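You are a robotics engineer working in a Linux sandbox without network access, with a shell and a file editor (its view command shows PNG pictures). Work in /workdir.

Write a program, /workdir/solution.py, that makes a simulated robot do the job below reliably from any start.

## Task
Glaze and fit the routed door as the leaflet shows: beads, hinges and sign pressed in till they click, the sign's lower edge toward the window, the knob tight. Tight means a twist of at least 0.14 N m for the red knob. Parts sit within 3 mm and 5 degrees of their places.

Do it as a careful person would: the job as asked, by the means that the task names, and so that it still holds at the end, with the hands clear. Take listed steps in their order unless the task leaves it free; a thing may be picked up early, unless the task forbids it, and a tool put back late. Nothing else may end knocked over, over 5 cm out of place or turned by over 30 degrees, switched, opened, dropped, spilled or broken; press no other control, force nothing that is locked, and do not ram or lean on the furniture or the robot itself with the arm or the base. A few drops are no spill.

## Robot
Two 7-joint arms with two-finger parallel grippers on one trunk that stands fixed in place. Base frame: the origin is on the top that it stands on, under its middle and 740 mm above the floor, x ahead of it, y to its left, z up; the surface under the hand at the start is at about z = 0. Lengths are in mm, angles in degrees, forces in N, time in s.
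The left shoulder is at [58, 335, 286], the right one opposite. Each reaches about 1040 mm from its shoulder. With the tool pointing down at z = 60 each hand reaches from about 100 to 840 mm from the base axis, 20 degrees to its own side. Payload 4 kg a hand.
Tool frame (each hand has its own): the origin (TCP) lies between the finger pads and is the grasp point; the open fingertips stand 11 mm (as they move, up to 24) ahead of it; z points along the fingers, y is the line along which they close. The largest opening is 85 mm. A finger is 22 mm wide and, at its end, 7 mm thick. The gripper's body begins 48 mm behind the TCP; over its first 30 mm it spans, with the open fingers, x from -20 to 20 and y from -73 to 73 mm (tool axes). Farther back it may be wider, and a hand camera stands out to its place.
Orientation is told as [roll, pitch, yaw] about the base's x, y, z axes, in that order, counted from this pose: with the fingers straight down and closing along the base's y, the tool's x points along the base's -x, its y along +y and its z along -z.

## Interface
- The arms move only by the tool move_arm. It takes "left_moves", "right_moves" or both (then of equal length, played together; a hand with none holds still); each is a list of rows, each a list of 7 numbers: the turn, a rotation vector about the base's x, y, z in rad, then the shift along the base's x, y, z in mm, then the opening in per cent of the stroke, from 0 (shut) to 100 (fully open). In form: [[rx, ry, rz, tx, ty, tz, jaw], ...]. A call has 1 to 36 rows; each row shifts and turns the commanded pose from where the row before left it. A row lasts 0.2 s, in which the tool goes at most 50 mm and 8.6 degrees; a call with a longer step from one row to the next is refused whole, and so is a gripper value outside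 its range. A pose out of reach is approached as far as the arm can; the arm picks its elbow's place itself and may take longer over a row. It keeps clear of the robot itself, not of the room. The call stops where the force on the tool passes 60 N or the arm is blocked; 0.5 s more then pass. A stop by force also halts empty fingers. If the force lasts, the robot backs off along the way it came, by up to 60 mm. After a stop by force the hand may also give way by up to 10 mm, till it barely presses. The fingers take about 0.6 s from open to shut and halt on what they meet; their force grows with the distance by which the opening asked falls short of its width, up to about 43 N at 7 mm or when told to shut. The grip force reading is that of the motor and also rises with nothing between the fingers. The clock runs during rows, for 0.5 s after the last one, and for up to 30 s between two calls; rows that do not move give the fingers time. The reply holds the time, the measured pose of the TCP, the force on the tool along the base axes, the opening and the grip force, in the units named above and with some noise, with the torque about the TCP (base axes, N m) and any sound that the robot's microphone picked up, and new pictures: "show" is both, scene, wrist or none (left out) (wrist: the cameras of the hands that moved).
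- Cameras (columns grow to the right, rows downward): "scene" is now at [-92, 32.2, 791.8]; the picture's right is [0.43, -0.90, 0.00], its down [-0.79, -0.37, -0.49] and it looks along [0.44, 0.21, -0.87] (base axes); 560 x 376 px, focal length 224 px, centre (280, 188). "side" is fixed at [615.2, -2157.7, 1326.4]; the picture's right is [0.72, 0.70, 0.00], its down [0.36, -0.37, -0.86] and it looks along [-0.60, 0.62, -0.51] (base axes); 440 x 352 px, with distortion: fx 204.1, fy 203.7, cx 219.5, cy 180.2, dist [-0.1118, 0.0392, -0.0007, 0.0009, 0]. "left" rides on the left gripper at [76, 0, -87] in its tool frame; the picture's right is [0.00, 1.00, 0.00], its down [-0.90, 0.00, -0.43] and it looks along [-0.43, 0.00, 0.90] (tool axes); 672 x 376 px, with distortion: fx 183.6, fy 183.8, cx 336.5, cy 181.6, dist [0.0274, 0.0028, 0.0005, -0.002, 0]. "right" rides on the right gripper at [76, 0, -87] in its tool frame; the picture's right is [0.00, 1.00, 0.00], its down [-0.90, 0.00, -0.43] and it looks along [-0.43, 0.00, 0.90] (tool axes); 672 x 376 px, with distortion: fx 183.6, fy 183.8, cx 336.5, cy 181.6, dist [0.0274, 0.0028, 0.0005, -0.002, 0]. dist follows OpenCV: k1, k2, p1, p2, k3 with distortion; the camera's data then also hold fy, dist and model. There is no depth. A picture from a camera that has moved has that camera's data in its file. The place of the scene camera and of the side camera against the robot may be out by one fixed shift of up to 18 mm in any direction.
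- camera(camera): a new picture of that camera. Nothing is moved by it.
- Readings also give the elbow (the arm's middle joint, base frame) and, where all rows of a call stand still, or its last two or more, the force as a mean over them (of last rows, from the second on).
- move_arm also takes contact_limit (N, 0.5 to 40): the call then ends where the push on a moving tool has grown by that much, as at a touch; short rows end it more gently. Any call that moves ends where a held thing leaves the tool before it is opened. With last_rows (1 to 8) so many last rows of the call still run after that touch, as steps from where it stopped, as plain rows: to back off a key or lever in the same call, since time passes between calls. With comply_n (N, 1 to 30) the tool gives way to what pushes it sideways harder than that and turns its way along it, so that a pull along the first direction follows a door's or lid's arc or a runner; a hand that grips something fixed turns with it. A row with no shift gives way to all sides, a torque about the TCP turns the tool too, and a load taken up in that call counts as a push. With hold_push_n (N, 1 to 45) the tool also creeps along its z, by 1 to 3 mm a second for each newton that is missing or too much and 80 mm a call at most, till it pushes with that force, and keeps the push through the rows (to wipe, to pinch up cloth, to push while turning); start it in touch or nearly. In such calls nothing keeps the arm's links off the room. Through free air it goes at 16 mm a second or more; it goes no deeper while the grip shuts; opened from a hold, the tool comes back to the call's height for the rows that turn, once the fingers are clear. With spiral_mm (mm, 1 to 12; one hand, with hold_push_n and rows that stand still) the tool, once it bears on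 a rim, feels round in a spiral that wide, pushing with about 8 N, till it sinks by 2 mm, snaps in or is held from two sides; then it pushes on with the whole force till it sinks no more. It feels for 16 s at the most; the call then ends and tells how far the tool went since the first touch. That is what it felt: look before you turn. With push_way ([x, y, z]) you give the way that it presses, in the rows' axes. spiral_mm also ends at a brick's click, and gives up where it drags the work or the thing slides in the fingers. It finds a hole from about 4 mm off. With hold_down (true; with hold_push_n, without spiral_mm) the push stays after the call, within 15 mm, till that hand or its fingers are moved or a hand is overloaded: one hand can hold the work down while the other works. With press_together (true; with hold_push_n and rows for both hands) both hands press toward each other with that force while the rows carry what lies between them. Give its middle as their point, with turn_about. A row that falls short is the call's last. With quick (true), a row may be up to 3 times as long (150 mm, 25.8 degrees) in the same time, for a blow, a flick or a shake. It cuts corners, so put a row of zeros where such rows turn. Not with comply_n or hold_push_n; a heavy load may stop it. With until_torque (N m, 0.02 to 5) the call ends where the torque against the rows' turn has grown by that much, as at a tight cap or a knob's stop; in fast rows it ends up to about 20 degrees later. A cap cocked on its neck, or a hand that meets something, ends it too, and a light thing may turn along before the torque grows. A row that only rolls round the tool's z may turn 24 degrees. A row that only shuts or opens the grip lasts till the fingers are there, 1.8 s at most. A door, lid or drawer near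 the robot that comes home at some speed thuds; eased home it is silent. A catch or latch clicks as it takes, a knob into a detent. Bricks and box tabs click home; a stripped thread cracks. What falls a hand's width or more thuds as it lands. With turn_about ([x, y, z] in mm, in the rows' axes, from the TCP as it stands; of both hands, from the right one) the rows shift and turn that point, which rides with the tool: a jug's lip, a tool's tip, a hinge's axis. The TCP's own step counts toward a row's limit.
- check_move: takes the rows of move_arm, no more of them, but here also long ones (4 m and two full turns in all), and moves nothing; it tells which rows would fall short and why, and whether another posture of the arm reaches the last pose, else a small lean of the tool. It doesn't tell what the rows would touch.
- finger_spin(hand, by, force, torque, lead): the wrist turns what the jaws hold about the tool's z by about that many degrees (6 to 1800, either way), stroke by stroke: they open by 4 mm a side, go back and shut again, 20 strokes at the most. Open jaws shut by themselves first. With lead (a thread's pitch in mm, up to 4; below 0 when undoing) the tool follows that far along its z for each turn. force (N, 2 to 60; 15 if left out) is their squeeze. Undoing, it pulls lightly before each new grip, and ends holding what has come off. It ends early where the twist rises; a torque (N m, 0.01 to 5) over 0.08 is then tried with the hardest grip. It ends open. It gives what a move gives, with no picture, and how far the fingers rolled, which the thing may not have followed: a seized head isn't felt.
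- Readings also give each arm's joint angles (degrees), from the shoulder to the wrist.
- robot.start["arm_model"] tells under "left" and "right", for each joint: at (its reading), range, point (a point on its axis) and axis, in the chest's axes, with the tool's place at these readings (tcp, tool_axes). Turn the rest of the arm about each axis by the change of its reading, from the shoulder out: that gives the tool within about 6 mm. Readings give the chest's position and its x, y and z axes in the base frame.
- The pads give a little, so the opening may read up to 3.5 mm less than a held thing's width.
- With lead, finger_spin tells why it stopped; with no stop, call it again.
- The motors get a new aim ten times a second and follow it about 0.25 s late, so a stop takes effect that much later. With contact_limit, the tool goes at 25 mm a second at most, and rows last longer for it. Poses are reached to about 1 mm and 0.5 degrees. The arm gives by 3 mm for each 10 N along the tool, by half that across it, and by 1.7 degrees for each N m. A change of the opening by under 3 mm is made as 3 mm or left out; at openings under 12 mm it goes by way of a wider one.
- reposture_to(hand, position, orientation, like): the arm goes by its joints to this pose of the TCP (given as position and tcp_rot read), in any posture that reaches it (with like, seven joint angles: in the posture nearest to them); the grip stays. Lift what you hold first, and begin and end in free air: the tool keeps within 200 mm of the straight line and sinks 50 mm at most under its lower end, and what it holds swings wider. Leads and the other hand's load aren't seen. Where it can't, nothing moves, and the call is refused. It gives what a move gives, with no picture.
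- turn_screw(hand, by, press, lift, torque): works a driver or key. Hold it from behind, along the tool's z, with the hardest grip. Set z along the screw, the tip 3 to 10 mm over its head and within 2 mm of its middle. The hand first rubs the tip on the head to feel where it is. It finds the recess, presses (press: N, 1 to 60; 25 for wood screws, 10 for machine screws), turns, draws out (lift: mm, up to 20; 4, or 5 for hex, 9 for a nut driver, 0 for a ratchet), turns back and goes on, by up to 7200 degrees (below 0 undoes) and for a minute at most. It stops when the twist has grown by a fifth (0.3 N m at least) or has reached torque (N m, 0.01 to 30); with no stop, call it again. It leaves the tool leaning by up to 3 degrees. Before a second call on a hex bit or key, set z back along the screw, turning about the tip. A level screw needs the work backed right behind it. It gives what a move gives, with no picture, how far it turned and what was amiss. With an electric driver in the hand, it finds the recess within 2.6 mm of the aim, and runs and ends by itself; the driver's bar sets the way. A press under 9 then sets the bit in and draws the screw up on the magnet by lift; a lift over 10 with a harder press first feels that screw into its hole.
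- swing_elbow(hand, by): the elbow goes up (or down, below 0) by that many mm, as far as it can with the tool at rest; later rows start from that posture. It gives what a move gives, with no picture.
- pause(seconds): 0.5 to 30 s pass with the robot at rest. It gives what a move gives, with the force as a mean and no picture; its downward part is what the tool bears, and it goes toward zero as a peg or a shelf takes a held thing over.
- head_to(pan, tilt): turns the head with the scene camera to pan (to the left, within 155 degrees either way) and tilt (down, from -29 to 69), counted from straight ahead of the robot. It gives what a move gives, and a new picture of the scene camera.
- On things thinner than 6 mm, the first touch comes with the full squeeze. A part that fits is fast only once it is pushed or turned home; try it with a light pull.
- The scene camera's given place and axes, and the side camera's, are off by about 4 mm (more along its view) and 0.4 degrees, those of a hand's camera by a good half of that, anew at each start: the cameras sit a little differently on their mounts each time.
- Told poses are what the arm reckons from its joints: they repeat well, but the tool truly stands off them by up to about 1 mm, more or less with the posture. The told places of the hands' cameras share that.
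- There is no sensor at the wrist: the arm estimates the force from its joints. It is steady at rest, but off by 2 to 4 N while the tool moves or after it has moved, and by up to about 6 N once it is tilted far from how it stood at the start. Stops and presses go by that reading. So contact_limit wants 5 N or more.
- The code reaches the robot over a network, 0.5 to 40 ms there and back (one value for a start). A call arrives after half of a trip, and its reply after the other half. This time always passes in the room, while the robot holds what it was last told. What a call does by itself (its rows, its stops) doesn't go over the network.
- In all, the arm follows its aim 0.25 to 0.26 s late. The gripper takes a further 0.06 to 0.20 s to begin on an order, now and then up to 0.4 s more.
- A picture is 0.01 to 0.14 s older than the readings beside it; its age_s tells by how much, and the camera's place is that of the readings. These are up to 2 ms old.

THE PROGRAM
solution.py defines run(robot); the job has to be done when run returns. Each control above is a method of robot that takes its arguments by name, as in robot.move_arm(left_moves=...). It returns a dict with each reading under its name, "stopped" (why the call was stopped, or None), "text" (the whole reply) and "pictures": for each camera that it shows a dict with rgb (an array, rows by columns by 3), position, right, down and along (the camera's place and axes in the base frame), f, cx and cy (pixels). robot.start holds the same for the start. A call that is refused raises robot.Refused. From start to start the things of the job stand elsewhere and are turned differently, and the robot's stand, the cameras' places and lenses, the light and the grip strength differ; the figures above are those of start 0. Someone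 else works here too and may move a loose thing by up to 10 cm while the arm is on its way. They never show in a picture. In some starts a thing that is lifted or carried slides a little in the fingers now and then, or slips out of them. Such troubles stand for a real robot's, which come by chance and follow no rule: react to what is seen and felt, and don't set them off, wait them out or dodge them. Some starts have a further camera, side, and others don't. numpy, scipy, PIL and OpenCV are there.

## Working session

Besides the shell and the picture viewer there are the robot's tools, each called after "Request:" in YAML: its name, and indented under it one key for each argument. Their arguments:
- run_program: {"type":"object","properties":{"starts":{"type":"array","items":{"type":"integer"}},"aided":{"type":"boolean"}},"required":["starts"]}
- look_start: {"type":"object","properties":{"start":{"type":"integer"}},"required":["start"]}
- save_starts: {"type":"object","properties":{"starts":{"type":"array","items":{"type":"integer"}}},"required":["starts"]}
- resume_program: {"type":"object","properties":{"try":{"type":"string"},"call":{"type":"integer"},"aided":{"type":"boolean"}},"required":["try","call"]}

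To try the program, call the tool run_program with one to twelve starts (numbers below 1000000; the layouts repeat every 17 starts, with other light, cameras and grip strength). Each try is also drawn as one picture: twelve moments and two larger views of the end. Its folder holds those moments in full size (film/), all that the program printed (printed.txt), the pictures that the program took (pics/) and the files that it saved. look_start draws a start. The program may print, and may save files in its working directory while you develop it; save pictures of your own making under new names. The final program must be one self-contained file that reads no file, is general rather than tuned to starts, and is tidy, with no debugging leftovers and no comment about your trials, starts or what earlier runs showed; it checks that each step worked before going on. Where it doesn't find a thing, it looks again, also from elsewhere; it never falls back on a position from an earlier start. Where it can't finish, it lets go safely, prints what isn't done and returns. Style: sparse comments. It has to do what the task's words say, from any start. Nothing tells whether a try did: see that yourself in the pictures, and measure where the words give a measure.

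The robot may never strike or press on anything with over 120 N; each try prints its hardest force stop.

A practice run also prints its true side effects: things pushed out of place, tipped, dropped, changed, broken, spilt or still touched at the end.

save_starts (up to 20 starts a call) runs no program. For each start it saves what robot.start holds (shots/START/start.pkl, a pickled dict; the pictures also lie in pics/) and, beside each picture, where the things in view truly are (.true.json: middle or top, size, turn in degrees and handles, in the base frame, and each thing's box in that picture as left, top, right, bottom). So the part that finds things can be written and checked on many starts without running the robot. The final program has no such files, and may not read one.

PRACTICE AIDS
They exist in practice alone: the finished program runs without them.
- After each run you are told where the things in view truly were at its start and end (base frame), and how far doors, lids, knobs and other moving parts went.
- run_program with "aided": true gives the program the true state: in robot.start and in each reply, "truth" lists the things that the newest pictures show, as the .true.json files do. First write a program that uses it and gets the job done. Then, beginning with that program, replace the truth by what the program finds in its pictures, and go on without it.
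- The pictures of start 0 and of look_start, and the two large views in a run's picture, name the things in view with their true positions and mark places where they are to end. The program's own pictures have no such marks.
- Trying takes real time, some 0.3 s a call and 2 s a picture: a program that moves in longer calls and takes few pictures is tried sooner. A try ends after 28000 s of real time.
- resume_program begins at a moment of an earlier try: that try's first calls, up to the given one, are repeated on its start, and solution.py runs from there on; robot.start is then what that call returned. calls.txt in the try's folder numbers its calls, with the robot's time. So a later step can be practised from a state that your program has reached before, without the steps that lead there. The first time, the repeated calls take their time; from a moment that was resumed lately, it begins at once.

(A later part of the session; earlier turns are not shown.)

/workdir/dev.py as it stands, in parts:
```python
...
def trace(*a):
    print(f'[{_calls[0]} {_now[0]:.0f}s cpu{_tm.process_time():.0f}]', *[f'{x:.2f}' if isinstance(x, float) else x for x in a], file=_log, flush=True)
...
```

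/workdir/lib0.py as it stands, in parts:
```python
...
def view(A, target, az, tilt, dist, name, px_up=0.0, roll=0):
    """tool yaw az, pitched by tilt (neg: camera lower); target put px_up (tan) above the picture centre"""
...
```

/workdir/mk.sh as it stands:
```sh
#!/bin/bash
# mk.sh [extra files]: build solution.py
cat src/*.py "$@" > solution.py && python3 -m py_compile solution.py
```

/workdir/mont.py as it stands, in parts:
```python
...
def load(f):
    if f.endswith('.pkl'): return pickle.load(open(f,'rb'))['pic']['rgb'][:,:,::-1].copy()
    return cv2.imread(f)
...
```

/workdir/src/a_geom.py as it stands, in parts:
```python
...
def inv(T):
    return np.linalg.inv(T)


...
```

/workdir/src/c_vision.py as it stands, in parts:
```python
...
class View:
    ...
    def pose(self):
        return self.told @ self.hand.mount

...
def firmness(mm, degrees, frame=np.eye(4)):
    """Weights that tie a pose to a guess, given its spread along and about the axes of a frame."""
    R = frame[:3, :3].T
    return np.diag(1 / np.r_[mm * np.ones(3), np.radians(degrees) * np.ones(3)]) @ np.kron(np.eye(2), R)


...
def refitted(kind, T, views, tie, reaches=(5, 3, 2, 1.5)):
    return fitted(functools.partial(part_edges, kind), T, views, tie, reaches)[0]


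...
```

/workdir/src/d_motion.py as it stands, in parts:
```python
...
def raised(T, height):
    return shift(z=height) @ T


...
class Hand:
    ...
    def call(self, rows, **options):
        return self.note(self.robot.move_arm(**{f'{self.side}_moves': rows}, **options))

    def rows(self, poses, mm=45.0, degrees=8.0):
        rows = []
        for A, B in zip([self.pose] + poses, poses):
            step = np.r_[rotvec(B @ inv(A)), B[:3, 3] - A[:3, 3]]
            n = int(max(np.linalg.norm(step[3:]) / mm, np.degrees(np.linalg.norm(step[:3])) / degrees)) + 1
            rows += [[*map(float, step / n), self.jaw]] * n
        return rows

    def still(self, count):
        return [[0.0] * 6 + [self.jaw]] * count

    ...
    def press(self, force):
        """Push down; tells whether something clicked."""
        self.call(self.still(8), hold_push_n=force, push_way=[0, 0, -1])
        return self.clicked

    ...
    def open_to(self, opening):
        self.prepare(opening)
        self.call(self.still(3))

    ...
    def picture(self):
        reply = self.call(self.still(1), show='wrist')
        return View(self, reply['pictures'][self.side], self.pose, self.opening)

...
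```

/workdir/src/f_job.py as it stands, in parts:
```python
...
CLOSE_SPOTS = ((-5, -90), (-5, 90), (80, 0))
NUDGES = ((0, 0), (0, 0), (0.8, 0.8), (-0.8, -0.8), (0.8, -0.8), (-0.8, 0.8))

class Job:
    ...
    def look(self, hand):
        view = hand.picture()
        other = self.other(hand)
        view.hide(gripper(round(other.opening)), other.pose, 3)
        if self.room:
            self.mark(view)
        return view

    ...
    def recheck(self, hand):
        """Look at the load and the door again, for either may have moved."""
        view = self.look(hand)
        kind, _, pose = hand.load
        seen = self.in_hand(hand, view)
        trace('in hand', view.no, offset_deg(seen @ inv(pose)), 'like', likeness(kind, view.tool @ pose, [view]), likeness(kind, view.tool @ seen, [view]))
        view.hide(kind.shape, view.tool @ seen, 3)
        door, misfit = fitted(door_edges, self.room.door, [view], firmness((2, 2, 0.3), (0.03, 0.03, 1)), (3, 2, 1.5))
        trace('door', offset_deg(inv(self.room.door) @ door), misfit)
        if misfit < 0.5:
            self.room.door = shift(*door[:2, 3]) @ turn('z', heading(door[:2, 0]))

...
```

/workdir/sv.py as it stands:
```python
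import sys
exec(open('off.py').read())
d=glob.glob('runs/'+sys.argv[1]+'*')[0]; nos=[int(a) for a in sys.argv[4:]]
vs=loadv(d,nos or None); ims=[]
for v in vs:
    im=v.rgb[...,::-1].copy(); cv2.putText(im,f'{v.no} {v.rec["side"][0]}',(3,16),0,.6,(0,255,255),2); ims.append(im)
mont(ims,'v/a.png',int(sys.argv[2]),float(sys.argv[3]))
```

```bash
            if lean(T) < 50:
                cost = grip.cost + (lean(T) / 18) ** 2 + hand.parked + abs(hand.winding(T) - hand.wound()) / 200
                options.append((cost + 12 * (not grip.fits), hand, part @ twin, n))

        def extra(hand, part, n):
            grip = kind.grips[n]
            cost = self.cost(hand, part @ grip.tool, min(grip.width + 14, STROKE), relief)
            if cost < np.inf and (hand, n) not in onward:
                onward[hand, n] = least(self.ways_on(hand, Load(kind, grip, inv(grip.tool)), target))
            return cost + onward.get((hand, n), 0) - 12 * (not grip.fits)

        return ((cost, hand, part, kind.grips[n]) for cost, hand, part, n in ranked(options, extra))

    # ------------------------------------------------------------ handling

    def fetch(self, kind, target):
        part, views = self.locate(kind)
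        trace('found', kind.name, part[:3, 3], offset_deg(part)[3:], 'like', likeness(kind, part, views), [v.no for v in views])
        for cost, hand, part, grip in itertools.islice(self.picks(kind, part, views, target), 12):
            trace('pick', hand.side, 'cost', cost, 'lean', lean(part @ grip.tool), 'offset', grip.offset, 'fits', grip.fits)
            hand.prepare(grip.width + 14)
            try:
                self.send(hand, backed(part @ grip.tool, 45))
            except NoWay:
                continue
            self.forget(kind, part)
            self.lead = part[:3, 3]
            self.grasp(hand, kind, part, grip, [self.look(hand)], 0.2)
            self.lead = None
            return
        raise Trouble(f'the {kind.name} could not be reached')

    def grasp(self, hand, kind, part, grip, views, play):
        """From just before the part: look, go in gently and shut the fingers."""
        if likeness(kind, part, views) < 0.55:
            raise Trouble(f'the {kind.name} has moved')
        tie = firmness((2, 2, play), (0.2, 0.2, 2), grip.tool)
        before = part
        part = refitted(kind, part, views, tie)
        trace('pregrasp', views[-1].no, offset_deg(inv(before @ grip.tool) @ part @ grip.tool), 'like', likeness(kind, part, views))
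        if likeness(kind, part, views) < 0.72:
            raise Trouble(f'the {kind.name} has moved')
        goal = part @ grip.tool
        hand.settle(backed(goal, 40))
        hand.feel(goal)
        if apart(hand.pose, goal)[0] > 2.5:
            hand.follow([backed(goal, 45)])
            raise Trouble(f'a finger met something beside the {kind.name}')
        if not hand.stopped:
            hand.settle(goal)
        off = (inv(hand.pose) @ goal)[:3, 3]
        hand.open_to(0)
        trace('shut', hand.opening, 'off', off, hand.force)
        if not -4.5 < hand.opening - grip.width < 2.5:
            hand.open_to(grip.width + 16)
            hand.follow([backed(goal, 45)])
            raise Trouble(f'the grip on the {kind.name} failed')
        hand.load = Load(kind, grip, shift(off[0], 0, off[2]) @ inv(grip.tool))
        view = self.look(hand)
        trace('held', view.no, offset_deg(self.in_hand(hand, view) @ inv(hand.load.pose)))

    def hand_over(self, giver, X, twin, grip):
        taker, kind = self.other(giver), giver.load.kind
        trace('handover', X[:3, 3], 'offset', grip.offset, 'pitch', lean(grip.tool))
        self.send(giver, X @ inv(giver.load.pose))
        self.recheck(giver)
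        part = giver.pose @ giver.load.pose @ twin
        taker.prepare(grip.width + 16)
        self.travel(taker, backed(part @ grip.tool, 60) @ shift(x=-45))
        views = [self.look(taker)]
        taker.follow([backed(part @ grip.tool, 45)])
        self.grasp(taker, kind, part, grip, views + [self.look(taker)], 2)
        giver.release(12)
        giver.follow([backed(giver.pose, 60)])

    def set_down(self, hand, T):
        kind = hand.load.kind
        trace('set down')
        self.send(hand, raised(T, 12))
        hand.feel(raised(T, -4))
        self.lead = (hand.pose @ hand.load.pose)[:3, 3]
        hand.release(10)
        hand.follow([backed(hand.pose, 40)])

    def seat(self, hand, twin, target):
        """Put the load into its place and press it home; True when it is in."""
        kind = hand.load.kind

        def holding(place):
            return self.room.door @ place @ inv(hand.load.pose @ twin)

        lift = kind.rim + 6 - kind.foot(target)
        self.send(hand, holding(raised(target, lift)))
        hand.clicked = False
        for nudge in NUDGES:
            self.recheck(hand)
            aim = shift(*nudge) @ target
            hand.settle(holding(raised(aim, lift)))
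            hand.feel(holding(raised(aim, kind.rim + 1.5 - kind.foot(target))))
            if not hand.stopped:
                hand.settle(holding(raised(aim, kind.rim + 1.5 - kind.foot(target))))
                hand.feel(holding(raised(aim, kind.proud - 4)))
            height = hand.pose[2, 3] - holding(target)[2, 3]
            trace('seat', nudge, 'at', offset_deg(inv(self.room.door @ target) @ hand.pose @ hand.load.pose @ twin), hand.force, hand.stopped)
            if height < kind.proud + 2 and (not kind.snaps or hand.press(30) or hand.press(42)):
                break
            trace('not in', hand.pose[2, 3] - holding(target)[2, 3], hand.force)
            hand.follow([holding(raised(aim, lift))])
        else:
            raise Trouble(f'the {kind.name} did not go in')
        trace('pressed', offset_deg(inv(self.room.door @ target) @ hand.pose @ hand.load.pose @ twin), hand.force, hand.clicked)
        if kind is KNOB:
            self.tighten(hand)
        else:
            hand.release()
        trace('released', hand.force)
        hand.follow([backed(hand.pose, 60)])
        view = self.look(hand)
        place = inv(self.room.door) @ refitted(kind, self.room.door @ target, [view], firmness((2, 2, 0.1), (0.1, 0.1, 2)))
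        trace('placed', view.no, offset_deg(inv(target) @ place), likeness(kind, self.room.door @ place, [view]))
        return True

    def tighten(self, hand):
        hand.load = None
        start, turns = hand.pose, 0
        for _ in range(12):
            reply = hand.note(self.robot.finger_spin(hand=hand.side, by=360, force=15, torque=0.22, lead=1.0))
            turns += reply['fingers rolled'] / 360
            hand.prepare(44)
            trace('spin', reply['fingers rolled'], reply['strokes'], hand.stopped, offset_deg(inv(start) @ hand.pose), hand.joints[6])
            if 'torque asked' in hand.stopped:
                return
            hand.follow([raised(start, -min(turns, KNOB.proud))])

    def fit(self, kind, target):
        trouble = None
        for _ in range(12):
            try:
                hand = next((hand for hand in self.hands if hand.load), None)
                if hand is None:
                    self.fetch(kind, target)
                    continue
                for _, act in itertools.islice(self.ways_on(hand, hand.load, target), 10):
                    try:
                        if act():
                            self.room.parts.append((kind, target))
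                            return
                        break
                    except NoWay:
                        pass
                else:
                    raise Trouble(f'found no way on with the {kind.name}')
            except Trouble as error:
                trouble = error
                trace('TROUBLE', error)
                if isinstance(error, Slipped):
                    self.lead = hand.pose[:3, 3]
        raise trouble or Trouble('too many tries')

    def finish(self):
        for hand in self.hands:
            self.park(hand)


def run(robot):
    job = Job(robot)
    todo = [(kind, target) for kind, targets in STEPS for target in targets]
    try:
        job.begin()
        while todo:
            job.fit(*todo[0])
            del todo[0]
        job.finish()
    except (Trouble, robot.Refused) as trouble:
        print(f'Stopped: {trouble}. Not done: {", ".join(kind.name for kind, _ in todo)}.')
E
cat > dev.py <<'E'


import pickle as _pk, time as _tm
_count = [0]; _now = [0.0]
def _picture(self):
    reply = self.call(self.still(1), show='wrist')
    _count[0] += 1
    _pk.dump(dict(pic=reply['pictures'][self.side], side=self.side, tool=self.pose, opening=self.opening, truth=reply.get('truth'), mount=self.mount, gains=self.gains,
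                  load=self.load and (self.load.kind.name, self.load.pose), door=_job[0].room and _job[0].room.door), open(f'v{_count[0]:03d}.pkl', 'wb'))
    v = View(self, reply['pictures'][self.side], self.pose, self.opening); v.no = _count[0]
    return v
Hand.picture = _picture
np.set_printoptions(precision=2, suppress=True, linewidth=200)
_log = open('trace.txt', 'w'); _calls = [0]; _job = [None]
def trace(*a):
    print(f'[{_calls[0]} {_now[0]:.0f}s cpu{_tm.process_time():.0f}]', *[f'{x:.2f}' if isinstance(x, float) else x for x in a], file=_log, flush=True)
def offset_deg(T):
    return np.r_[T[:3, 3], np.degrees(rotvec(T))]
_note = Hand.note
def _note2(self, reply):
    _now[0] = reply.get('time_s', 0); _calls[0] += 1
    for l in reply['text'].splitlines():
        if not l.startswith(('left_', 'right_', 'left joints', 'right joints', 'chest', 'head', 'time_s', 'stopped in row', 'stops so', 'fingers rolled', 'strokes')): trace('   >>', l[:200])
    return _note(self, reply)
Hand.note = _note2
_cf = Hand.can_follow
def _cf2(self, poses):
    self.checked = 'refused'; ok = _cf(self, poses); _calls[0] += 1
    if not ok: trace('   check', self.side, poses[-1][:3, 3], 'lean', lean(poses[-1]), self.checked[:300].replace('\n', ' | '))
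    return ok
Hand.can_follow = _cf2
_init = Job.__init__
def _init2(self, robot):
    _job[0] = self; _init(self, robot); _calls[0] = 0
Job.__init__ = _init2
_cal = Job.calibrate
def _cal2(self, hand):
    _cal(self, hand); r = self.room
    trace('calibrated', hand.side, offset_deg(hand.mount), 'door', offset_deg(r.door), 'leaflets', [offset_deg(inv(r.door) @ T)[[0, 1, 5]] for T in r.leaflets], 'walls', [round(d - n @ r.door[:3, 3]) for n, d in r.walls])
Job.calibrate = _cal2
E
sed -i 's/s.side=side; s.mount=np.eye(4)/s.side=side; s.mount=np.eye(4); s.gains=None/' off.py
./mk.sh dev.py && python3 t8.py 2>&1 | sed 's/furniture/x/' | head -3; sed -i 's/for _,T in R.furniture\[1:\]/for T in R.leaflets/' t8.py; python3 t8.py | cut -c1-200
```

```text
Traceback (most recent call last):
  File "/workdir/t8.py", line 8, in <module>
    print(s,D[:2,3].round(0),round(heading(D[:2,0]),1),'holes %.2f %.2f'%(hole_contrast(vs,D),hole_contrast(vs,D@turn('z',180))),'leaf',[(apply(T,(96,0,0))[:2].round().tolist(),round(heading(T[:2,0]))) for _,T in R.x[1:]],[(t['centre'][:2],t['yaw']) for t in lf],'walls',[round(d-n@D[:3,3]) for n,d in R.walls],'%.1fs'%(time.time()-t0))
0 [350. 207.] -0.1 holes 0.82 0.01 leaf [([616.0, 172.0], 3)] [([615.0, 177.0], -87.0)] walls [392, 627] 0.4s
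1 [251. 312.] -0.0 holes 0.70 0.00 leaf [([502.0, 277.0], 0), ([526.0, -599.0], -3)] [([529.0, -580.0], -90.0)] walls [387, 622] 0.4s
2 [350. 209.] 0.2 holes 0.82 0.00 leaf [([632.0, 165.0], 0), ([634.0, -695.0], 0)] [([630.0, 178.0], -91.0)] walls [392, 627] 0.4s
3 [348. 308.] 0.1 holes 0.64 0.00 leaf [([604.0, 313.0], 0)] [([604.0, 321.0], -90.0)] walls [392, 617] 0.4s
4 [301. 159.] -0.2 holes 0.91 0.01 leaf [([567.0, 48.0], 3)] [([564.0, 61.0], -87.0)] walls [392, 627] 0.4s
5 [351. 311.] -0.1 holes 0.72 0.00 leaf [([611.0, 286.0], 3), ([635.0, -604.0], 0)] [([613.0, 290.0], -86.0)] walls [387, 622] 0.4s
6 [349. 213.] -0.1 holes 0.38 0.00 leaf [([615.0, 162.0], -3), ([633.0, -628.0], -3)] [([612.0, 161.0], -93.0)] walls [387, 617] 0.4s
7 no door
8 [350. 209.] -0.3 holes 0.75 0.00 leaf [([616.0, 153.0], -3), ([626.0, -682.0], 3)] [([615.0, 154.0], -93.0)] walls [387, 627] 0.4s
9 [301. 158.] -0.1 holes 0.82 0.00 leaf [([557.0, 103.0], 3)] [([555.0, 111.0], -87.0)] walls [392, 627] 0.4s
10 [350. 207.] 0.2 holes 0.87 0.00 leaf [([616.0, 253.0], 3)] [([616.0, 256.0], -86.0)] walls [392, 627] 0.4s
11 [350. 211.] -0.1 holes 0.91 0.01 leaf [([636.0, 225.0], 0), ([634.0, -630.0], -3)] [([632.0, 225.0], -90.0)] walls [392, 632] 0.4s
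12 [250. 209.] 0.1 holes 0.86 0.00 leaf [([511.0, 215.0], 0)] [([511.0, 213.0], -90.0)] walls [392, 627] 0.4s
13 [348. 310.] 0.0 holes 0.47 0.00 leaf [([603.0, 355.0], 9), ([635.0, -615.0], 0)] [([600.0, 362.0], -82.0)] walls [397, 632] 0.4s
14 [352. 307.] -0.0 holes 0.18 0.01 leaf [([603.0, 217.0], 3)] [([603.0, 225.0], -87.0)] walls [392, 622] 0.4s
15 [323. 184.] -45.2 holes 0.79 0.00 leaf [([489.0, 3.0], -45)] [([492.0, 9.0], -135.0)] walls [397, 627] 0.4s
16 [296. 159.] 0.1 holes 0.78 0.00 leaf [([557.0, 149.0], 6)] [([560.0, 155.0], -85.0)] walls [392, 627] 0.4s
17 [349. 209.] 0.1 holes 0.63 0.00 leaf [([615.0, 175.0], 3)] [([615.0, 177.0], -87.0)] walls [392, 627] 0.4s
18 no door
19 [347. 210.] -0.2 holes 0.77 0.01 leaf [([628.0, 173.0], 0)] [([630.0, 178.0], -91.0)] walls [387, 627] 0.4s
20 [350. 309.] -0.4 holes 0.80 0.00 leaf [([601.0, 313.0], 0), ([630.0, -597.0], 0)] [([604.0, 321.0], -90.0)] walls [387, 622] 0.4s
21 [300. 155.] -0.0 holes 0.68 0.00 leaf [([566.0, 49.0], 3)] [([564.0, 61.0], -87.0)] walls [387, 627] 0.4s
22 [351. 310.] 0.1 holes 0.82 -0.00 leaf [([617.0, 280.0], 3), ([638.0, -600.0], 0)] [([613.0, 290.0], -86.0)] walls [387, 632] 0.4s
23 [351. 211.] 0.1 holes 0.55 0.00 leaf [([611.0, 156.0], -3)] [([613.0, 161.0], -93.0)] walls [387, 627] 0.4s
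24 [302. 158.] -0.3 holes 0.67 0.00 leaf [([538.0, 182.0], 0)] [([537.0, 195.0], -90.0)] walls [392, 622] 0.4s
25 [349. 211.] 0.2 holes 0.63 0.00 leaf [([615.0, 147.0], -3), ([637.0, -698.0], 0)] [([615.0, 153.0], -93.0)] walls [387, 622] 0.4s
26 [299. 159.] -0.3 holes 0.77 0.00 leaf [([554.0, 107.0], 3)] [([555.0, 111.0], -87.0)] walls [387, 627] 0.4s
27 [349. 209.] 0.5 holes 0.51 0.01 leaf [([615.0, 251.0], 3)] [([616.0, 256.0], -86.0)] walls [392, 627] 0.4s
28 [348. 207.] -0.2 holes 0.73 0.01 leaf [([629.0, 211.0], 0), ([631.0, -649.0], -3)] [([632.0, 225.0], -90.0)] walls [392, 622] 0.4s
29 [250. 207.] 0.3 holes 0.81 0.00 leaf [([511.0, 214.0], 0)] [([511.0, 213.0], -90.0)] walls [392, 632] 0.4s
30 [350. 311.] 0.2 holes 0.59 -0.00 leaf [([599.0, 367.0], 9)] [([600.0, 362.0], -82.0)] walls [392, 622] 0.5s
31 [348. 310.] -0.1 holes 0.74 0.01 leaf [([604.0, 219.0], 3)] [([603.0, 225.0], -87.0)] walls [392, 622] 0.5s
32 [327. 183.] -45.2 holes 0.79 0.01 leaf [([493.0, 2.0], -45)] [([492.0, 9.0], -135.0)] walls [392, 627] 0.5s
33 [298. 154.] -0.1 holes 0.51 0.00 leaf [([558.0, 154.0], 6)] [([560.0, 155.0], -85.0)] walls [397, 632] 0.5s
34 [348. 209.] 0.1 holes 0.58 0.00 leaf [([619.0, 169.0], 3), ([635.0, -706.0], 0)] [([615.0, 177.0], -87.0)] walls [397, 632] 0.5s
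35 [249. 314.] -0.1 holes 0.74 0.00 leaf [([500.0, 288.0], 0), ([528.0, -597.0], 0)] [([529.0, -580.0], -90.0)] walls [387, 622] 0.4s
36 [349. 207.] -0.2 holes 0.87 0.00 leaf [([635.0, 171.0], 0)] [([630.0, 178.0], -91.0)] walls [392, 622] 0.4s
```

Request:
run_program:
  starts: [0]

```text
start 0: the program ran to its end; ended at 476 s after 477 calls; force stops 0; side effects: glaze long1 is still touched; picture: runs/014_start0/film.png
truly, at the start (base frame, mm): window pane middle [211.0, 521.0, 16.0], turned -84.0 degrees; long glazing bead middle [381.0, -11.0, 9.0], turned -2.0 degrees; long glazing bead middle [380.0, -44.0, 9.0], turned -2.0 degrees; short glazing bead middle [439.0, -146.0, 6.0], turned -2.0 degrees; short glazing bead middle [146.0, 16.0, 6.0], turned -74.0 degrees; first aid sign middle [349.0, -98.0, 6.0], turned 102.0 degrees; knock-in hinge middle [170.0, 688.0, 13.0], turned 86.0 degrees; knock-in hinge middle [548.0, 580.0, 13.0], turned 109.0 degrees; red knob middle [201.0, -79.0, 16.0], turned -100.0 degrees; hinge block middle [390.0, 600.0, 8.0], turned -90.0 degrees; routed door frame middle [350.0, 210.0, 21.0], turned -90.0 degrees; pane rest middle [315.0, 509.0, 7.0], turned 11.0 degrees; leaflet middle [615.0, 177.0, 133.0], turned -87.0 degrees; end board middle [360.0, -266.0, 46.0], turned -90.0 degrees; end board middle [360.0, -310.0, 46.0], turned -90.0 degrees
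truly, at the end (base frame, mm): window pane middle [351.0, 211.0, 21.0], turned -91.0 degrees; long glazing bead middle [402.0, 210.0, 25.0], turned 90.0 degrees; long glazing bead middle [401.0, 211.0, 42.0], turned 90.0 degrees; short glazing bead middle [439.0, -146.0, 6.0], turned -2.0 degrees; short glazing bead middle [146.0, 16.0, 6.0], turned -74.0 degrees; first aid sign middle [349.0, -98.0, 6.0], turned 102.0 degrees; knock-in hinge middle [170.0, 688.0, 13.0], turned 86.0 degrees; red knob middle [201.0, -79.0, 16.0], turned -100.0 degrees; routed door frame middle [350.0, 210.0, 21.0], turned -90.0 degrees; leaflet middle [615.0, 177.0, 133.0], turned -87.0 degrees; guard rail middle [200.0, -585.0, 6.0], turned 0.0 degrees; plain side middle [360.0, -486.0, 41.0], turned 180.0 degrees; pane rest middle [315.0, 509.0, 7.0], turned 10.0 degrees; guard rail middle [245.0, -680.0, 6.0], turned 0.0 degrees; hinge side middle [360.0, -435.0, 47.0], turned 180.0 degrees; grooved shelf middle [360.0, -398.0, 42.0], turned -90.0 degrees
Stopped: the long bead did not go in. Not done: long bead, long bead, short bead, short bead, sign, hinge, hinge, knob.
```

```bash
cd /workdir; cut -c1-230 runs/014*/trace.txt | head -90
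```

```text
[20 24s cpu2] calibrated right [ 0.16  0.56 -2.74 -0.15 -0.08  0.05] door [350.2  210.03   0.22   0.    -0.    -0.24] leaflets [array([174.74, -43.61,   3.2 ]), array([ 187.62, -863.57,   -2.8 ])] walls [402, 623]
[34 50s cpu3] calibrated left [ 4.08 -1.39  2.99  0.09 -0.18 -0.12] door [350.83 209.79   0.22   0.    -0.01  -0.06] leaflets [array([173.97, -43.92,   3.02]), array([ 184.23, -863.92,   -2.98])] walls [401, 623]
[43 61s cpu4] found pane [212.79 521.46   8.44] [ 0.78 -9.94  5.66] like 0.93 [11, 12, 13]
[43 61s cpu4] pick left cost 3.41 lean 15.33 offset 0 fits True
[46 68s cpu4] pregrasp 14 [-0.44  0.2   0.12  0.06  0.04 -0.2 ] like 0.97
[54 78s cpu4] shut 66.10 off [-0.43 -0.11 -0.17] [ 0.6 -0.8 -0.2]
[55 79s cpu5] held 15 [-0.81  0.01  1.6   0.   -1.04  0.  ]
[58 83s cpu5] in hand 16 [-0.98  0.01  2.43  0.   -2.03  0.  ] like 0.96 0.97
[58 83s cpu5] door [ 0.2   0.21 -0.   -0.01 -0.02 -0.05] 0.12
[66 92s cpu5] seat (0, 0) at [ 0.65 -0.45  2.04 -0.1   0.1   0.39] [ 1.  -0.4 -0.5] stopped in row 6 (left hand): the force on the tool changed by as much as was asked; the commanded pose now lies on the row's line, as far along a
[66 92s cpu5] not in 2.03 [ 1.  -0.4 -0.5]
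[68 93s cpu5] in hand 17 [-0.86  0.    1.81  0.   -1.69  0.  ] like 0.96 0.97
[68 93s cpu5] door [-0.21  0.43  0.49 -0.03 -0.02 -0.16] 0.12
[76 101s cpu5] seat (0, 0) at [ 0.1   0.    0.82  0.1   0.1  -0.25] [-1.  -1.  -0.6] stopped in row 6 (left hand): the force on the tool changed by as much as was asked; the commanded pose now lies on the row's line, as far along 
[76 101s cpu5] pressed [ 0.1   0.    0.82  0.1   0.1  -0.25] [-1.  -1.  -0.6] False
[77 103s cpu5] released [-0.4 -1.1  0.6]
[79 104s cpu5] placed 18 [ 0.57 -0.05 -0.09  0.03 -0.   -0.26] 0.94
[88 114s cpu6] found long bead [381.38 -10.91   8.51] [-0.    0.   -1.85] like 0.87 [19, 20, 21]
[88 114s cpu6] pick left cost 0.21 lean 0.00 offset 0 fits True
[91 118s cpu6] pregrasp 22 [ 0.28  0.16  0.04 -0.01 -0.08 -0.09] like 0.86
[99 128s cpu6] shut 10.90 off [-0.15 -0.11 -0.46] [-1.  -1.2  1.4]
[100 129s cpu6] held 23 [ 0.08 -0.    0.67 -0.    0.22 -0.  ]
[103 134s cpu7] in hand 24 [ 0.9   0.01  0.8   0.   -0.98  0.01] like 0.91 0.92
[103 134s cpu7] door [ 0.1   0.26  0.29 -0.01 -0.01 -0.17] 0.09
[111 142s cpu7] seat (0, 0) at [ 0.21  0.18  1.16 -0.1   0.1  -0.06] [-0.7 -0.8  2.7] stopped in row 4 (left hand): the force on the tool changed by as much as was asked; the commanded pose now lies on the row's line, as far along
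[112 144s cpu7]    >> heard: snap
[112 144s cpu7] pressed [ 0.1  -0.02 -0.34 -0.1  -0.1  -0.06] [-6.8  1.5 28.9] True
[113 146s cpu7] released [-0.7 -0.7  1.3]
[114 147s cpu7] TROUBLE the left hand fell short by 11 mm and 0 degrees
[123 157s cpu8] found long bead [380.44 -44.16   8.51] [-0.    0.   -2.17] like 0.86 [25, 26, 27]
[123 157s cpu8] pick left cost 0.21 lean 0.00 offset 0 fits True
[126 161s cpu8] pregrasp 28 [ 0.1   0.32 -0.02 -0.   -0.11 -0.1 ] like 0.91
[134 171s cpu8] shut 10.90 off [-0.65  0.41 -0.32] [-1.2 -1.4  0.1]
[135 171s cpu8] held 29 [ 1.36  0.02  3.82  0.   -0.89  0.02]
[138 176s cpu8] in hand 30 [ 2.13  0.02  2.81  0.   -2.12  0.02] like 0.90 0.93
[138 176s cpu9] door [-0.24  0.05  0.24 -0.02 -0.01  0.1 ] 0.09
[142 180s cpu9] seat (0, 0) at [ 0.7   0.36 16.72  0.6   0.    0.14] [-1.3 -0.1  3.2] stopped in row 3 (left hand): the force on the tool changed by as much as was asked; the commanded pose now lies on the row's line, as far along
[142 180s cpu9] not in 16.72 [-1.3 -0.1  3.2]
[144 182s cpu9] in hand 31 [ 1.16  0.02  2.94  0.   -2.12  0.02] like 0.89 0.93
[144 182s cpu9] door [ 0.14 -0.32  0.26 -0.02 -0.01 -0.01] 0.10
[148 185s cpu9] seat (0, 0) at [-0.77  0.03 16.52  0.    0.   -0.15] [-1.1 -1.9  2.1] stopped in row 2 (left hand): the force on the tool changed by as much as was asked; the commanded pose now lies on the row's line, as far along
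[148 185s cpu9] not in 16.52 [-1.1 -1.9  2.1]
[150 187s cpu9] in hand 32 [ 1.15  0.   -0.    0.   -1.88  0.01] like 0.91 0.92
[150 187s cpu9] door [-0.25  0.12  0.17 -0.02 -0.01  0.  ] 0.09
[154 191s cpu9] seat (0.8, 0.8) at [ 1.26 -0.75 16.52 -0.1  -0.1   0.14] [-0.4 -1.4  2.9] stopped in row 3 (left hand): the force on the tool changed by as much as was asked; the commanded pose now lies on the row's line, as far a
[154 191s cpu9] not in 16.52 [-0.4 -1.4  2.9]
[156 193s cpu9] in hand 33 [ 1.2   0.02  1.76  0.   -0.91  0.02] like 0.92 0.94
[156 193s cpu9] door [ 0.14  0.26  0.3  -0.02 -0.01  0.  ] 0.08
[160 196s cpu9] seat (-0.8, -0.8) at [-1.55 -0.17 16.42 -0.2   0.   -0.06] [ 0.4 -1.9  2.6] stopped in row 3 (left hand): the force on the tool changed by as much as was asked; the commanded pose now lies on the row's line, as far
[160 196s cpu9] not in 16.42 [ 0.4 -1.9  2.6]
[162 198s cpu9] in hand 34 [ 2.04  0.02  3.33  0.   -1.86  0.02] like 0.90 0.92
[162 198s cpu9] door [-0.02 -0.2   0.34 -0.02 -0.01 -0.  ] 0.10
[166 202s cpu9] seat (0.8, -0.8) at [-0.5  -0.7  16.22 -0.   -0.1  -0.06] [-2.7 -1.6  3.5] stopped in row 3 (left hand): the force on the tool changed by as much as was asked; the commanded pose now lies on the row's line, as far 
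[166 202s cpu9] not in 16.22 [-2.7 -1.6  3.5]
[168 203s cpu9] in hand 35 [ 2.2   0.02  1.46  0.   -2.39  0.02] like 0.92 0.94
[168 203s cpu9] door [-0.05 -0.07  0.26 -0.02 -0.01 -0.  ] 0.10
[172 207s cpu9] seat (-0.8, 0.8) at [ 0.62 -0.93 16.22 -0.4   0.   -0.06] [-1.2  0.   2.1] stopped in row 3 (left hand): the force on the tool changed by as much as was asked; the commanded pose now lies on the row's line, as far 
[172 207s cpu9] not in 16.22 [-1.2  0.   2.1]
[173 208s cpu9] TROUBLE the long bead did not go in
[176 210s cpu9] in hand 36 [ 1.34  0.02  1.57  0.   -1.12  0.02] like 0.89 0.91
[176 210s cpu9] door [ 0.05  0.1   0.28 -0.02 -0.01  0.04] 0.08
[180 214s cpu9] seat (0, 0) at [ 0.18 -0.01 15.52  0.2   0.    0.01] [ 0.  -2.7  3. ] stopped in row 2 (left hand): the force on the tool changed by as much as was asked; the commanded pose now lies on the row's line, as far along
[180 214s cpu9] not in 15.52 [ 0.  -2.7  3. ]
[182 215s cpu9] in hand 37 [ 2.11  0.02  1.88  0.   -2.43  0.02] like 0.91 0.93
[182 215s cpu9] door [ 0.25 -0.08  0.41 -0.02 -0.01 -0.01] 0.11
[186 219s cpu9] seat (0, 0) at [-0.27 -0.04 15.72  0.    0.1  -0.08] [-0.9 -1.5  0.7] stopped in row 3 (left hand): the force on the tool changed by as much as was asked; the commanded pose now lies on the row's line, as far along
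[186 219s cpu9] not in 15.72 [-0.9 -1.5  0.7]
[188 221s cpu9] in hand 38 [ 1.53  0.02  0.74  0.   -1.38  0.01] like 0.93 0.93
[188 221s cpu9] door [-0.22  0.14  0.19 -0.02 -0.01 -0.03] 0.10
[192 225s cpu9] seat (0.8, 0.8) at [ 1.25 -0.36 15.61 -0.   -0.2  -0.05] [-1.3 -0.2  2.5] stopped in row 2 (left hand): the force on the tool changed by as much as was asked; the commanded pose now lies on the row's line, as far a
[192 225s cpu9] not in 15.62 [-1.3 -0.2  2.5]
[194 226s cpu9] in hand 39 [ 0.16  0.01 -6.51  0.   -1.49  0.02] like 0.96 0.93
[194 226s cpu9] door [-0.04  0.06  0.6  -0.01 -0.01  0.02] 0.10
[198 230s cpu9] seat (-0.8, -0.8) at [-1.31 -0.45 15.62 -0.3  -0.    0.03] [-1.4 -0.6  1.5] stopped in row 2 (left hand): the force on the tool changed by as much as was asked; the commanded pose now lies on the row's line, as far
[198 230s cpu9] not in 15.62 [-1.4 -0.6  1.5]
[200 232s cpu9] in hand 40 [ 0.03 -0.01 -0.24 -0.    0.03 -0.01] like 0.92 0.92
[200 232s cpu9] door [-0.06 -0.29  0.31 -0.02 -0.01 -0.01] 0.10
[204 236s cpu9] seat (0.8, -0.8) at [-0.71 -0.51 15.62 -0.1   0.   -0.16] [-0.9 -1.3  2. ] stopped in row 3 (left hand): the force on the tool changed by as much as was asked; the commanded pose now lies on the row's line, as far 
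[204 236s cpu9] not in 15.62 [-0.9 -1.3  2. ]
[206 237s cpu9] in hand 41 [-0.25 -0.02 -0.35 -0.    0.46 -0.02] like 0.93 0.92
[206 237s cpu9] door [-0.05  0.02  0.17 -0.02 -0.01 -0.03] 0.09
[210 241s cpu9] seat (-0.8, 0.8) at [ 0.34  0.25 15.42 -0.3   0.1  -0.03] [-1.7 -2.3  2.1] stopped in row 3 (left hand): the force on the tool changed by as much as was asked; the commanded pose now lies on the row's line, as far 
[210 241s cpu9] not in 15.42 [-1.7 -2.3  2.1]
[211 242s cpu9] TROUBLE the long bead did not go in
[214 244s cpu9] in hand 42 [ 1.77  0.02  1.28  0.   -1.57  0.02] like 0.92 0.93
[214 244s cpu9] door [ 0.27  0.16  0.36 -0.02 -0.01  0.01] 0.07
[218 248s cpu9] seat (0, 0) at [ 0.23 -0.34 15.32  0.    0.    0.16] [-1.2 -1.2  2.3] stopped in row 2 (left hand): the force on the tool changed by as much as was asked; the commanded pose now lies on the row's line, as far along
[218 248s cpu9] not in 15.32 [-1.2 -1.2  2.3]
[220 249s cpu9] in hand 43 [ 0.85  0.   -0.64  0.   -1.18  0.01] like 0.93 0.93
[220 249s cpu9] door [-0.36 -0.25  0.27 -0.02 -0.01  0.02] 0.09
```

View /workdir/runs/014_start0/film.png

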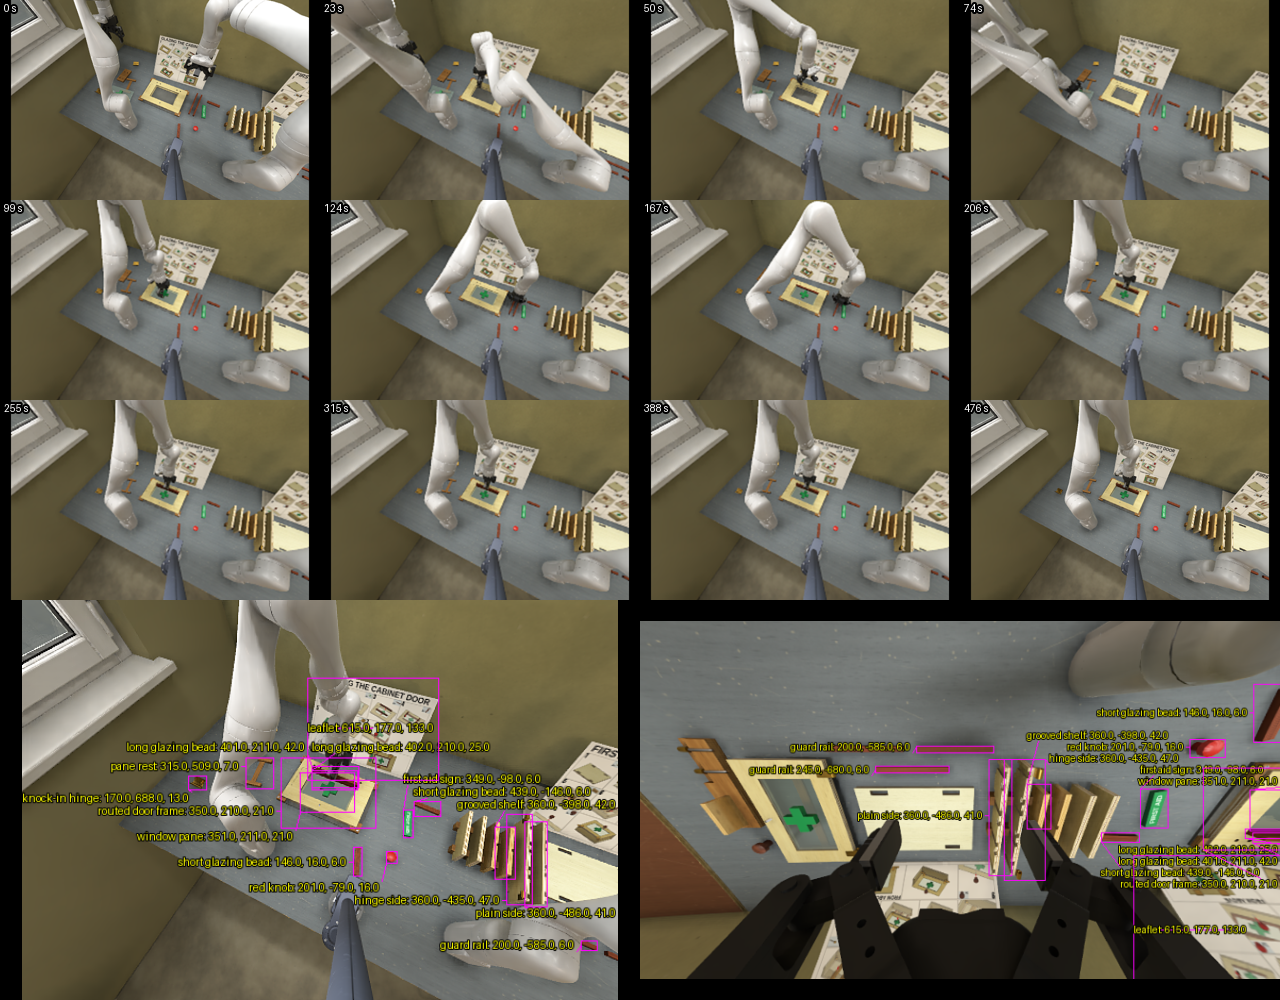

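```bash
cd /workdir; sed -n 108,117p runs/014*/calls.txt; cat > body.py <<'E'
def run(robot):
    Job(robot); h = _job[0].hands[0]; h.jaw = 0
    def say(t, r=None): print(t, h.pose[:3, 3], h.force, h.opening, h.stopped, r and [l for l in r['text'].splitlines() if not l.startswith(('left_', 'right_', 'chest', 'head'))])
    say('start')
    say('press', h.call(h.still(8), hold_push_n=30, push_way=[0, 0, -1]))
    say('still', h.call(h.still(2)))
    say('up2', h.call([[0, 0, 0, 0, 0, 2, 0]] + h.still(2)))
    h.open_to(19); say('open')
    say('up20', h.call([[0, 0, 0, 0, 0, 20, h.jaw]] + h.still(2)))
    say('up20', h.call([[0, 0, 0, 0, 0, 20, h.jaw]] + h.still(2)))
E
./mk.sh dev.py body.py; python3 sv.py 014 3 0.7 14 15 16 18 22 23 24 29 30
```

```text
108 138.6 s move_arm
109 139.5 s move_arm
110 140.4 s move_arm
111 141.9 s move_arm
112 144.0 s move_arm
113 145.7 s move_arm
114 146.8 s move_arm
115 147.9 s check_move
116 150.6 s move_arm
117 151.3 s move_arm
```

Request:
resume_program:
  try: "014_start0"
  call: 111

```text
start 0: the program ran to its end; ended at 150 s after 6 calls; force stops 0; side effects: none; picture: runs/015_start0/film.png
truly, at the start (base frame, mm): window pane middle [211.0, 521.0, 16.0], turned -84.0 degrees; long glazing bead middle [381.0, -11.0, 9.0], turned -2.0 degrees; long glazing bead middle [380.0, -44.0, 9.0], turned -2.0 degrees; short glazing bead middle [439.0, -146.0, 6.0], turned -2.0 degrees; short glazing bead middle [146.0, 16.0, 6.0], turned -74.0 degrees; first aid sign middle [349.0, -98.0, 6.0], turned 102.0 degrees; knock-in hinge middle [170.0, 688.0, 13.0], turned 86.0 degrees; knock-in hinge middle [548.0, 580.0, 13.0], turned 109.0 degrees; red knob middle [201.0, -79.0, 16.0], turned -100.0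 degrees; hinge block middle [390.0, 600.0, 8.0], turned -90.0 degrees; routed door frame middle [350.0, 210.0, 21.0], turned -90.0 degrees; pane rest middle [315.0, 509.0, 7.0], turned 11.0 degrees; leaflet middle [615.0, 177.0, 133.0], turned -87.0 degrees; end board middle [360.0, -266.0, 46.0], turned -90.0 degrees; end board middle [360.0, -310.0, 46.0], turned -90.0 degrees
truly, at the end (base frame, mm): window pane middle [350.0, 211.0, 21.0], turned -91.0 degrees; long glazing bead middle [402.0, 210.0, 25.0], turned 90.0 degrees; long glazing bead middle [380.0, -44.0, 9.0], turned -2.0 degrees; short glazing bead middle [439.0, -146.0, 6.0], turned -2.0 degrees; short glazing bead middle [146.0, 16.0, 6.0], turned -74.0 degrees; first aid sign middle [349.0, -98.0, 6.0], turned 102.0 degrees; knock-in hinge middle [170.0, 688.0, 13.0], turned 86.0 degrees; knock-in hinge middle [548.0, 580.0, 13.0], turned 109.0 degrees; red knob middle [201.0, -79.0, 16.0], turned -100.0 degrees; routed door frame middle [350.0, 211.0, 21.0], turned -90.0 degrees; leaflet middle [615.0, 177.0, 133.0], turned -87.0 degrees; guard rail middle [200.0, -585.0, 6.0], turned 0.0 degrees; plain side middle [360.0, -486.0, 41.0], turned 180.0 degrees; guard rail middle [245.0, -680.0, 6.0], turned 0.0 degrees; pane rest middle [315.0, 509.0, 7.0], turned 10.0 degrees; hinge side middle [360.0, -435.0, 47.0], turned 180.0 degrees
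start [402.7 210.3  51.3] [-0.7 -0.8  2.7] 10.9 stopped in row 4 (left hand): the force on the tool changed by as much as was asked; the commanded pose now lies on the row's line, as far along as the tool got None
press [403.  210.5  49.8] [-6.8  1.5 28.9] 10.9  ['time_s: 144.0', "left joints allow a turn about the tool's z of: [350.0, -130.0]", 'heard: snap']
still [403.  210.5  49.8] [-6.8  1.4 28.9] 10.9  ['time_s: 144.9', "left joints allow a turn about the tool's z of: [350.0, -130.0]"]
up2 [402.7 210.8  49.8] [-6.5  2.5 25.4] 10.9  ['time_s: 146.0', "left joints allow a turn about the tool's z of: [350.0, -130.0]"]
open [402.5 210.9  49.7] [-1.3 -0.7  1.9] 18.8  None
up20 [403.9 210.6  60.4] [-0.5 -2.1  0.2] 18.8  ['time_s: 148.8', "left joints allow a turn about the tool's z of: [350.0, -130.0]"]
up20 [403.1 210.5  80.2] [-0.6 -1.1 -0.9] 18.8  ['time_s: 149.9', "left joints allow a turn about the tool's z of: [350.0, -130.0]"]
```

View /workdir/v/a.png

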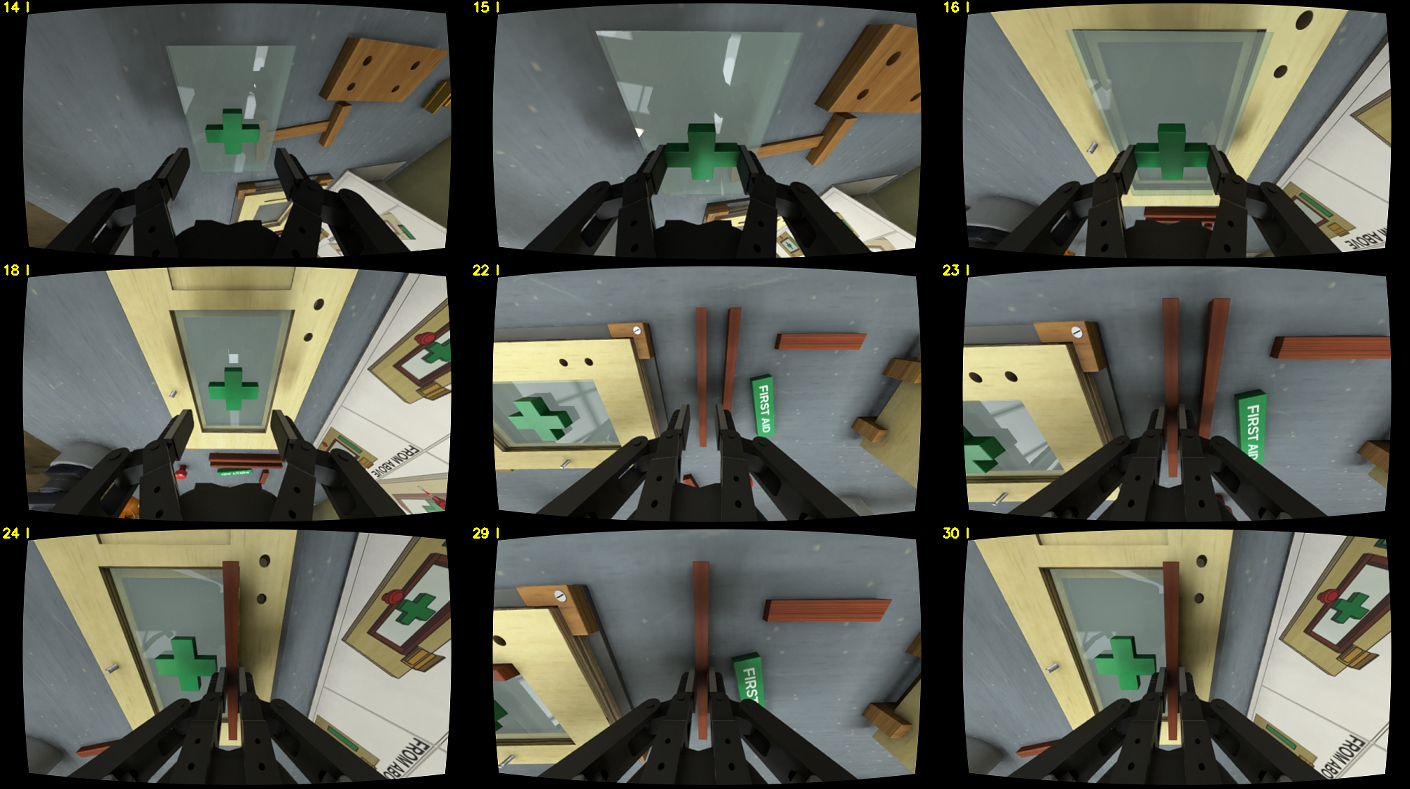

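```bash
cd /workdir; python3 - <<'E'
p='src/d_motion.py'; s=open(p).read()
s=s.replace('''        self.call(self.still(8), hold_push_n=force, push_way=[0, 0, -1])
''','''        self.call(self.rows([raised(self.pose, -force)], 1.5), contact_limit=force)
''')
open(p,'w').write(s)
p='src/f_job.py'; s=open(p).read()
s=s.replace("if height < kind.proud + 2 and (not kind.snaps or hand.press(30) or hand.press(42)):","if height < kind.proud + 3 and (hand.press(28) or hand.press(40) if kind.snaps else hand.press(8) or True):")
s=s.replace('''        trace('released', hand.force)
''','''        self.room.parts.append((kind, target))
        trace('released', hand.force)
''').replace('''        view = self.look(hand)
        place = inv''','''        view = hand.picture()
        place = inv''')
s=s.replace('''        trouble = None
        for _ in range(12):
            try:
''','''        trouble, count = None, len(self.room.parts)
        for _ in range(8):
            if len(self.room.parts) > count:
                return
            try:
''').replace('''                        if act():
                            self.room.parts.append((kind, target))
                            return
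                        break
''','''                        act()
                        break
''').replace("NUDGES = ((0, 0), (0, 0), (0.8, 0.8), (-0.8, -0.8), (0.8, -0.8), (-0.8, 0.8))","NUDGES = ((0, 0), (0, 0), (0.8, 0.8), (-0.8, -0.8))")
s=s.replace('''        trace('in hand', view.no,''','''        trace('  along', (inv(view.tool) @ refitted(kind, view.tool @ pose, [view], firmness((3, 0.02, 0.02), 0.02, inv(pose))))[0, 3] - pose[0, 3])
        trace('in hand', view.no,''').replace('''        trace('held', view.no,''','''        pose = hand.load.pose
        trace('  along', (inv(view.tool) @ refitted(kind, view.tool @ pose, [view], firmness((3, 0.02, 0.02), 0.02, inv(pose))))[0, 3] - pose[0, 3])
        trace('held', view.no,''').replace("hand.force, hand.stopped)","hand.force, bool(hand.stopped))")
open(p,'w').write(s)
E
./mk.sh dev.py
```

```text
(no output)
```

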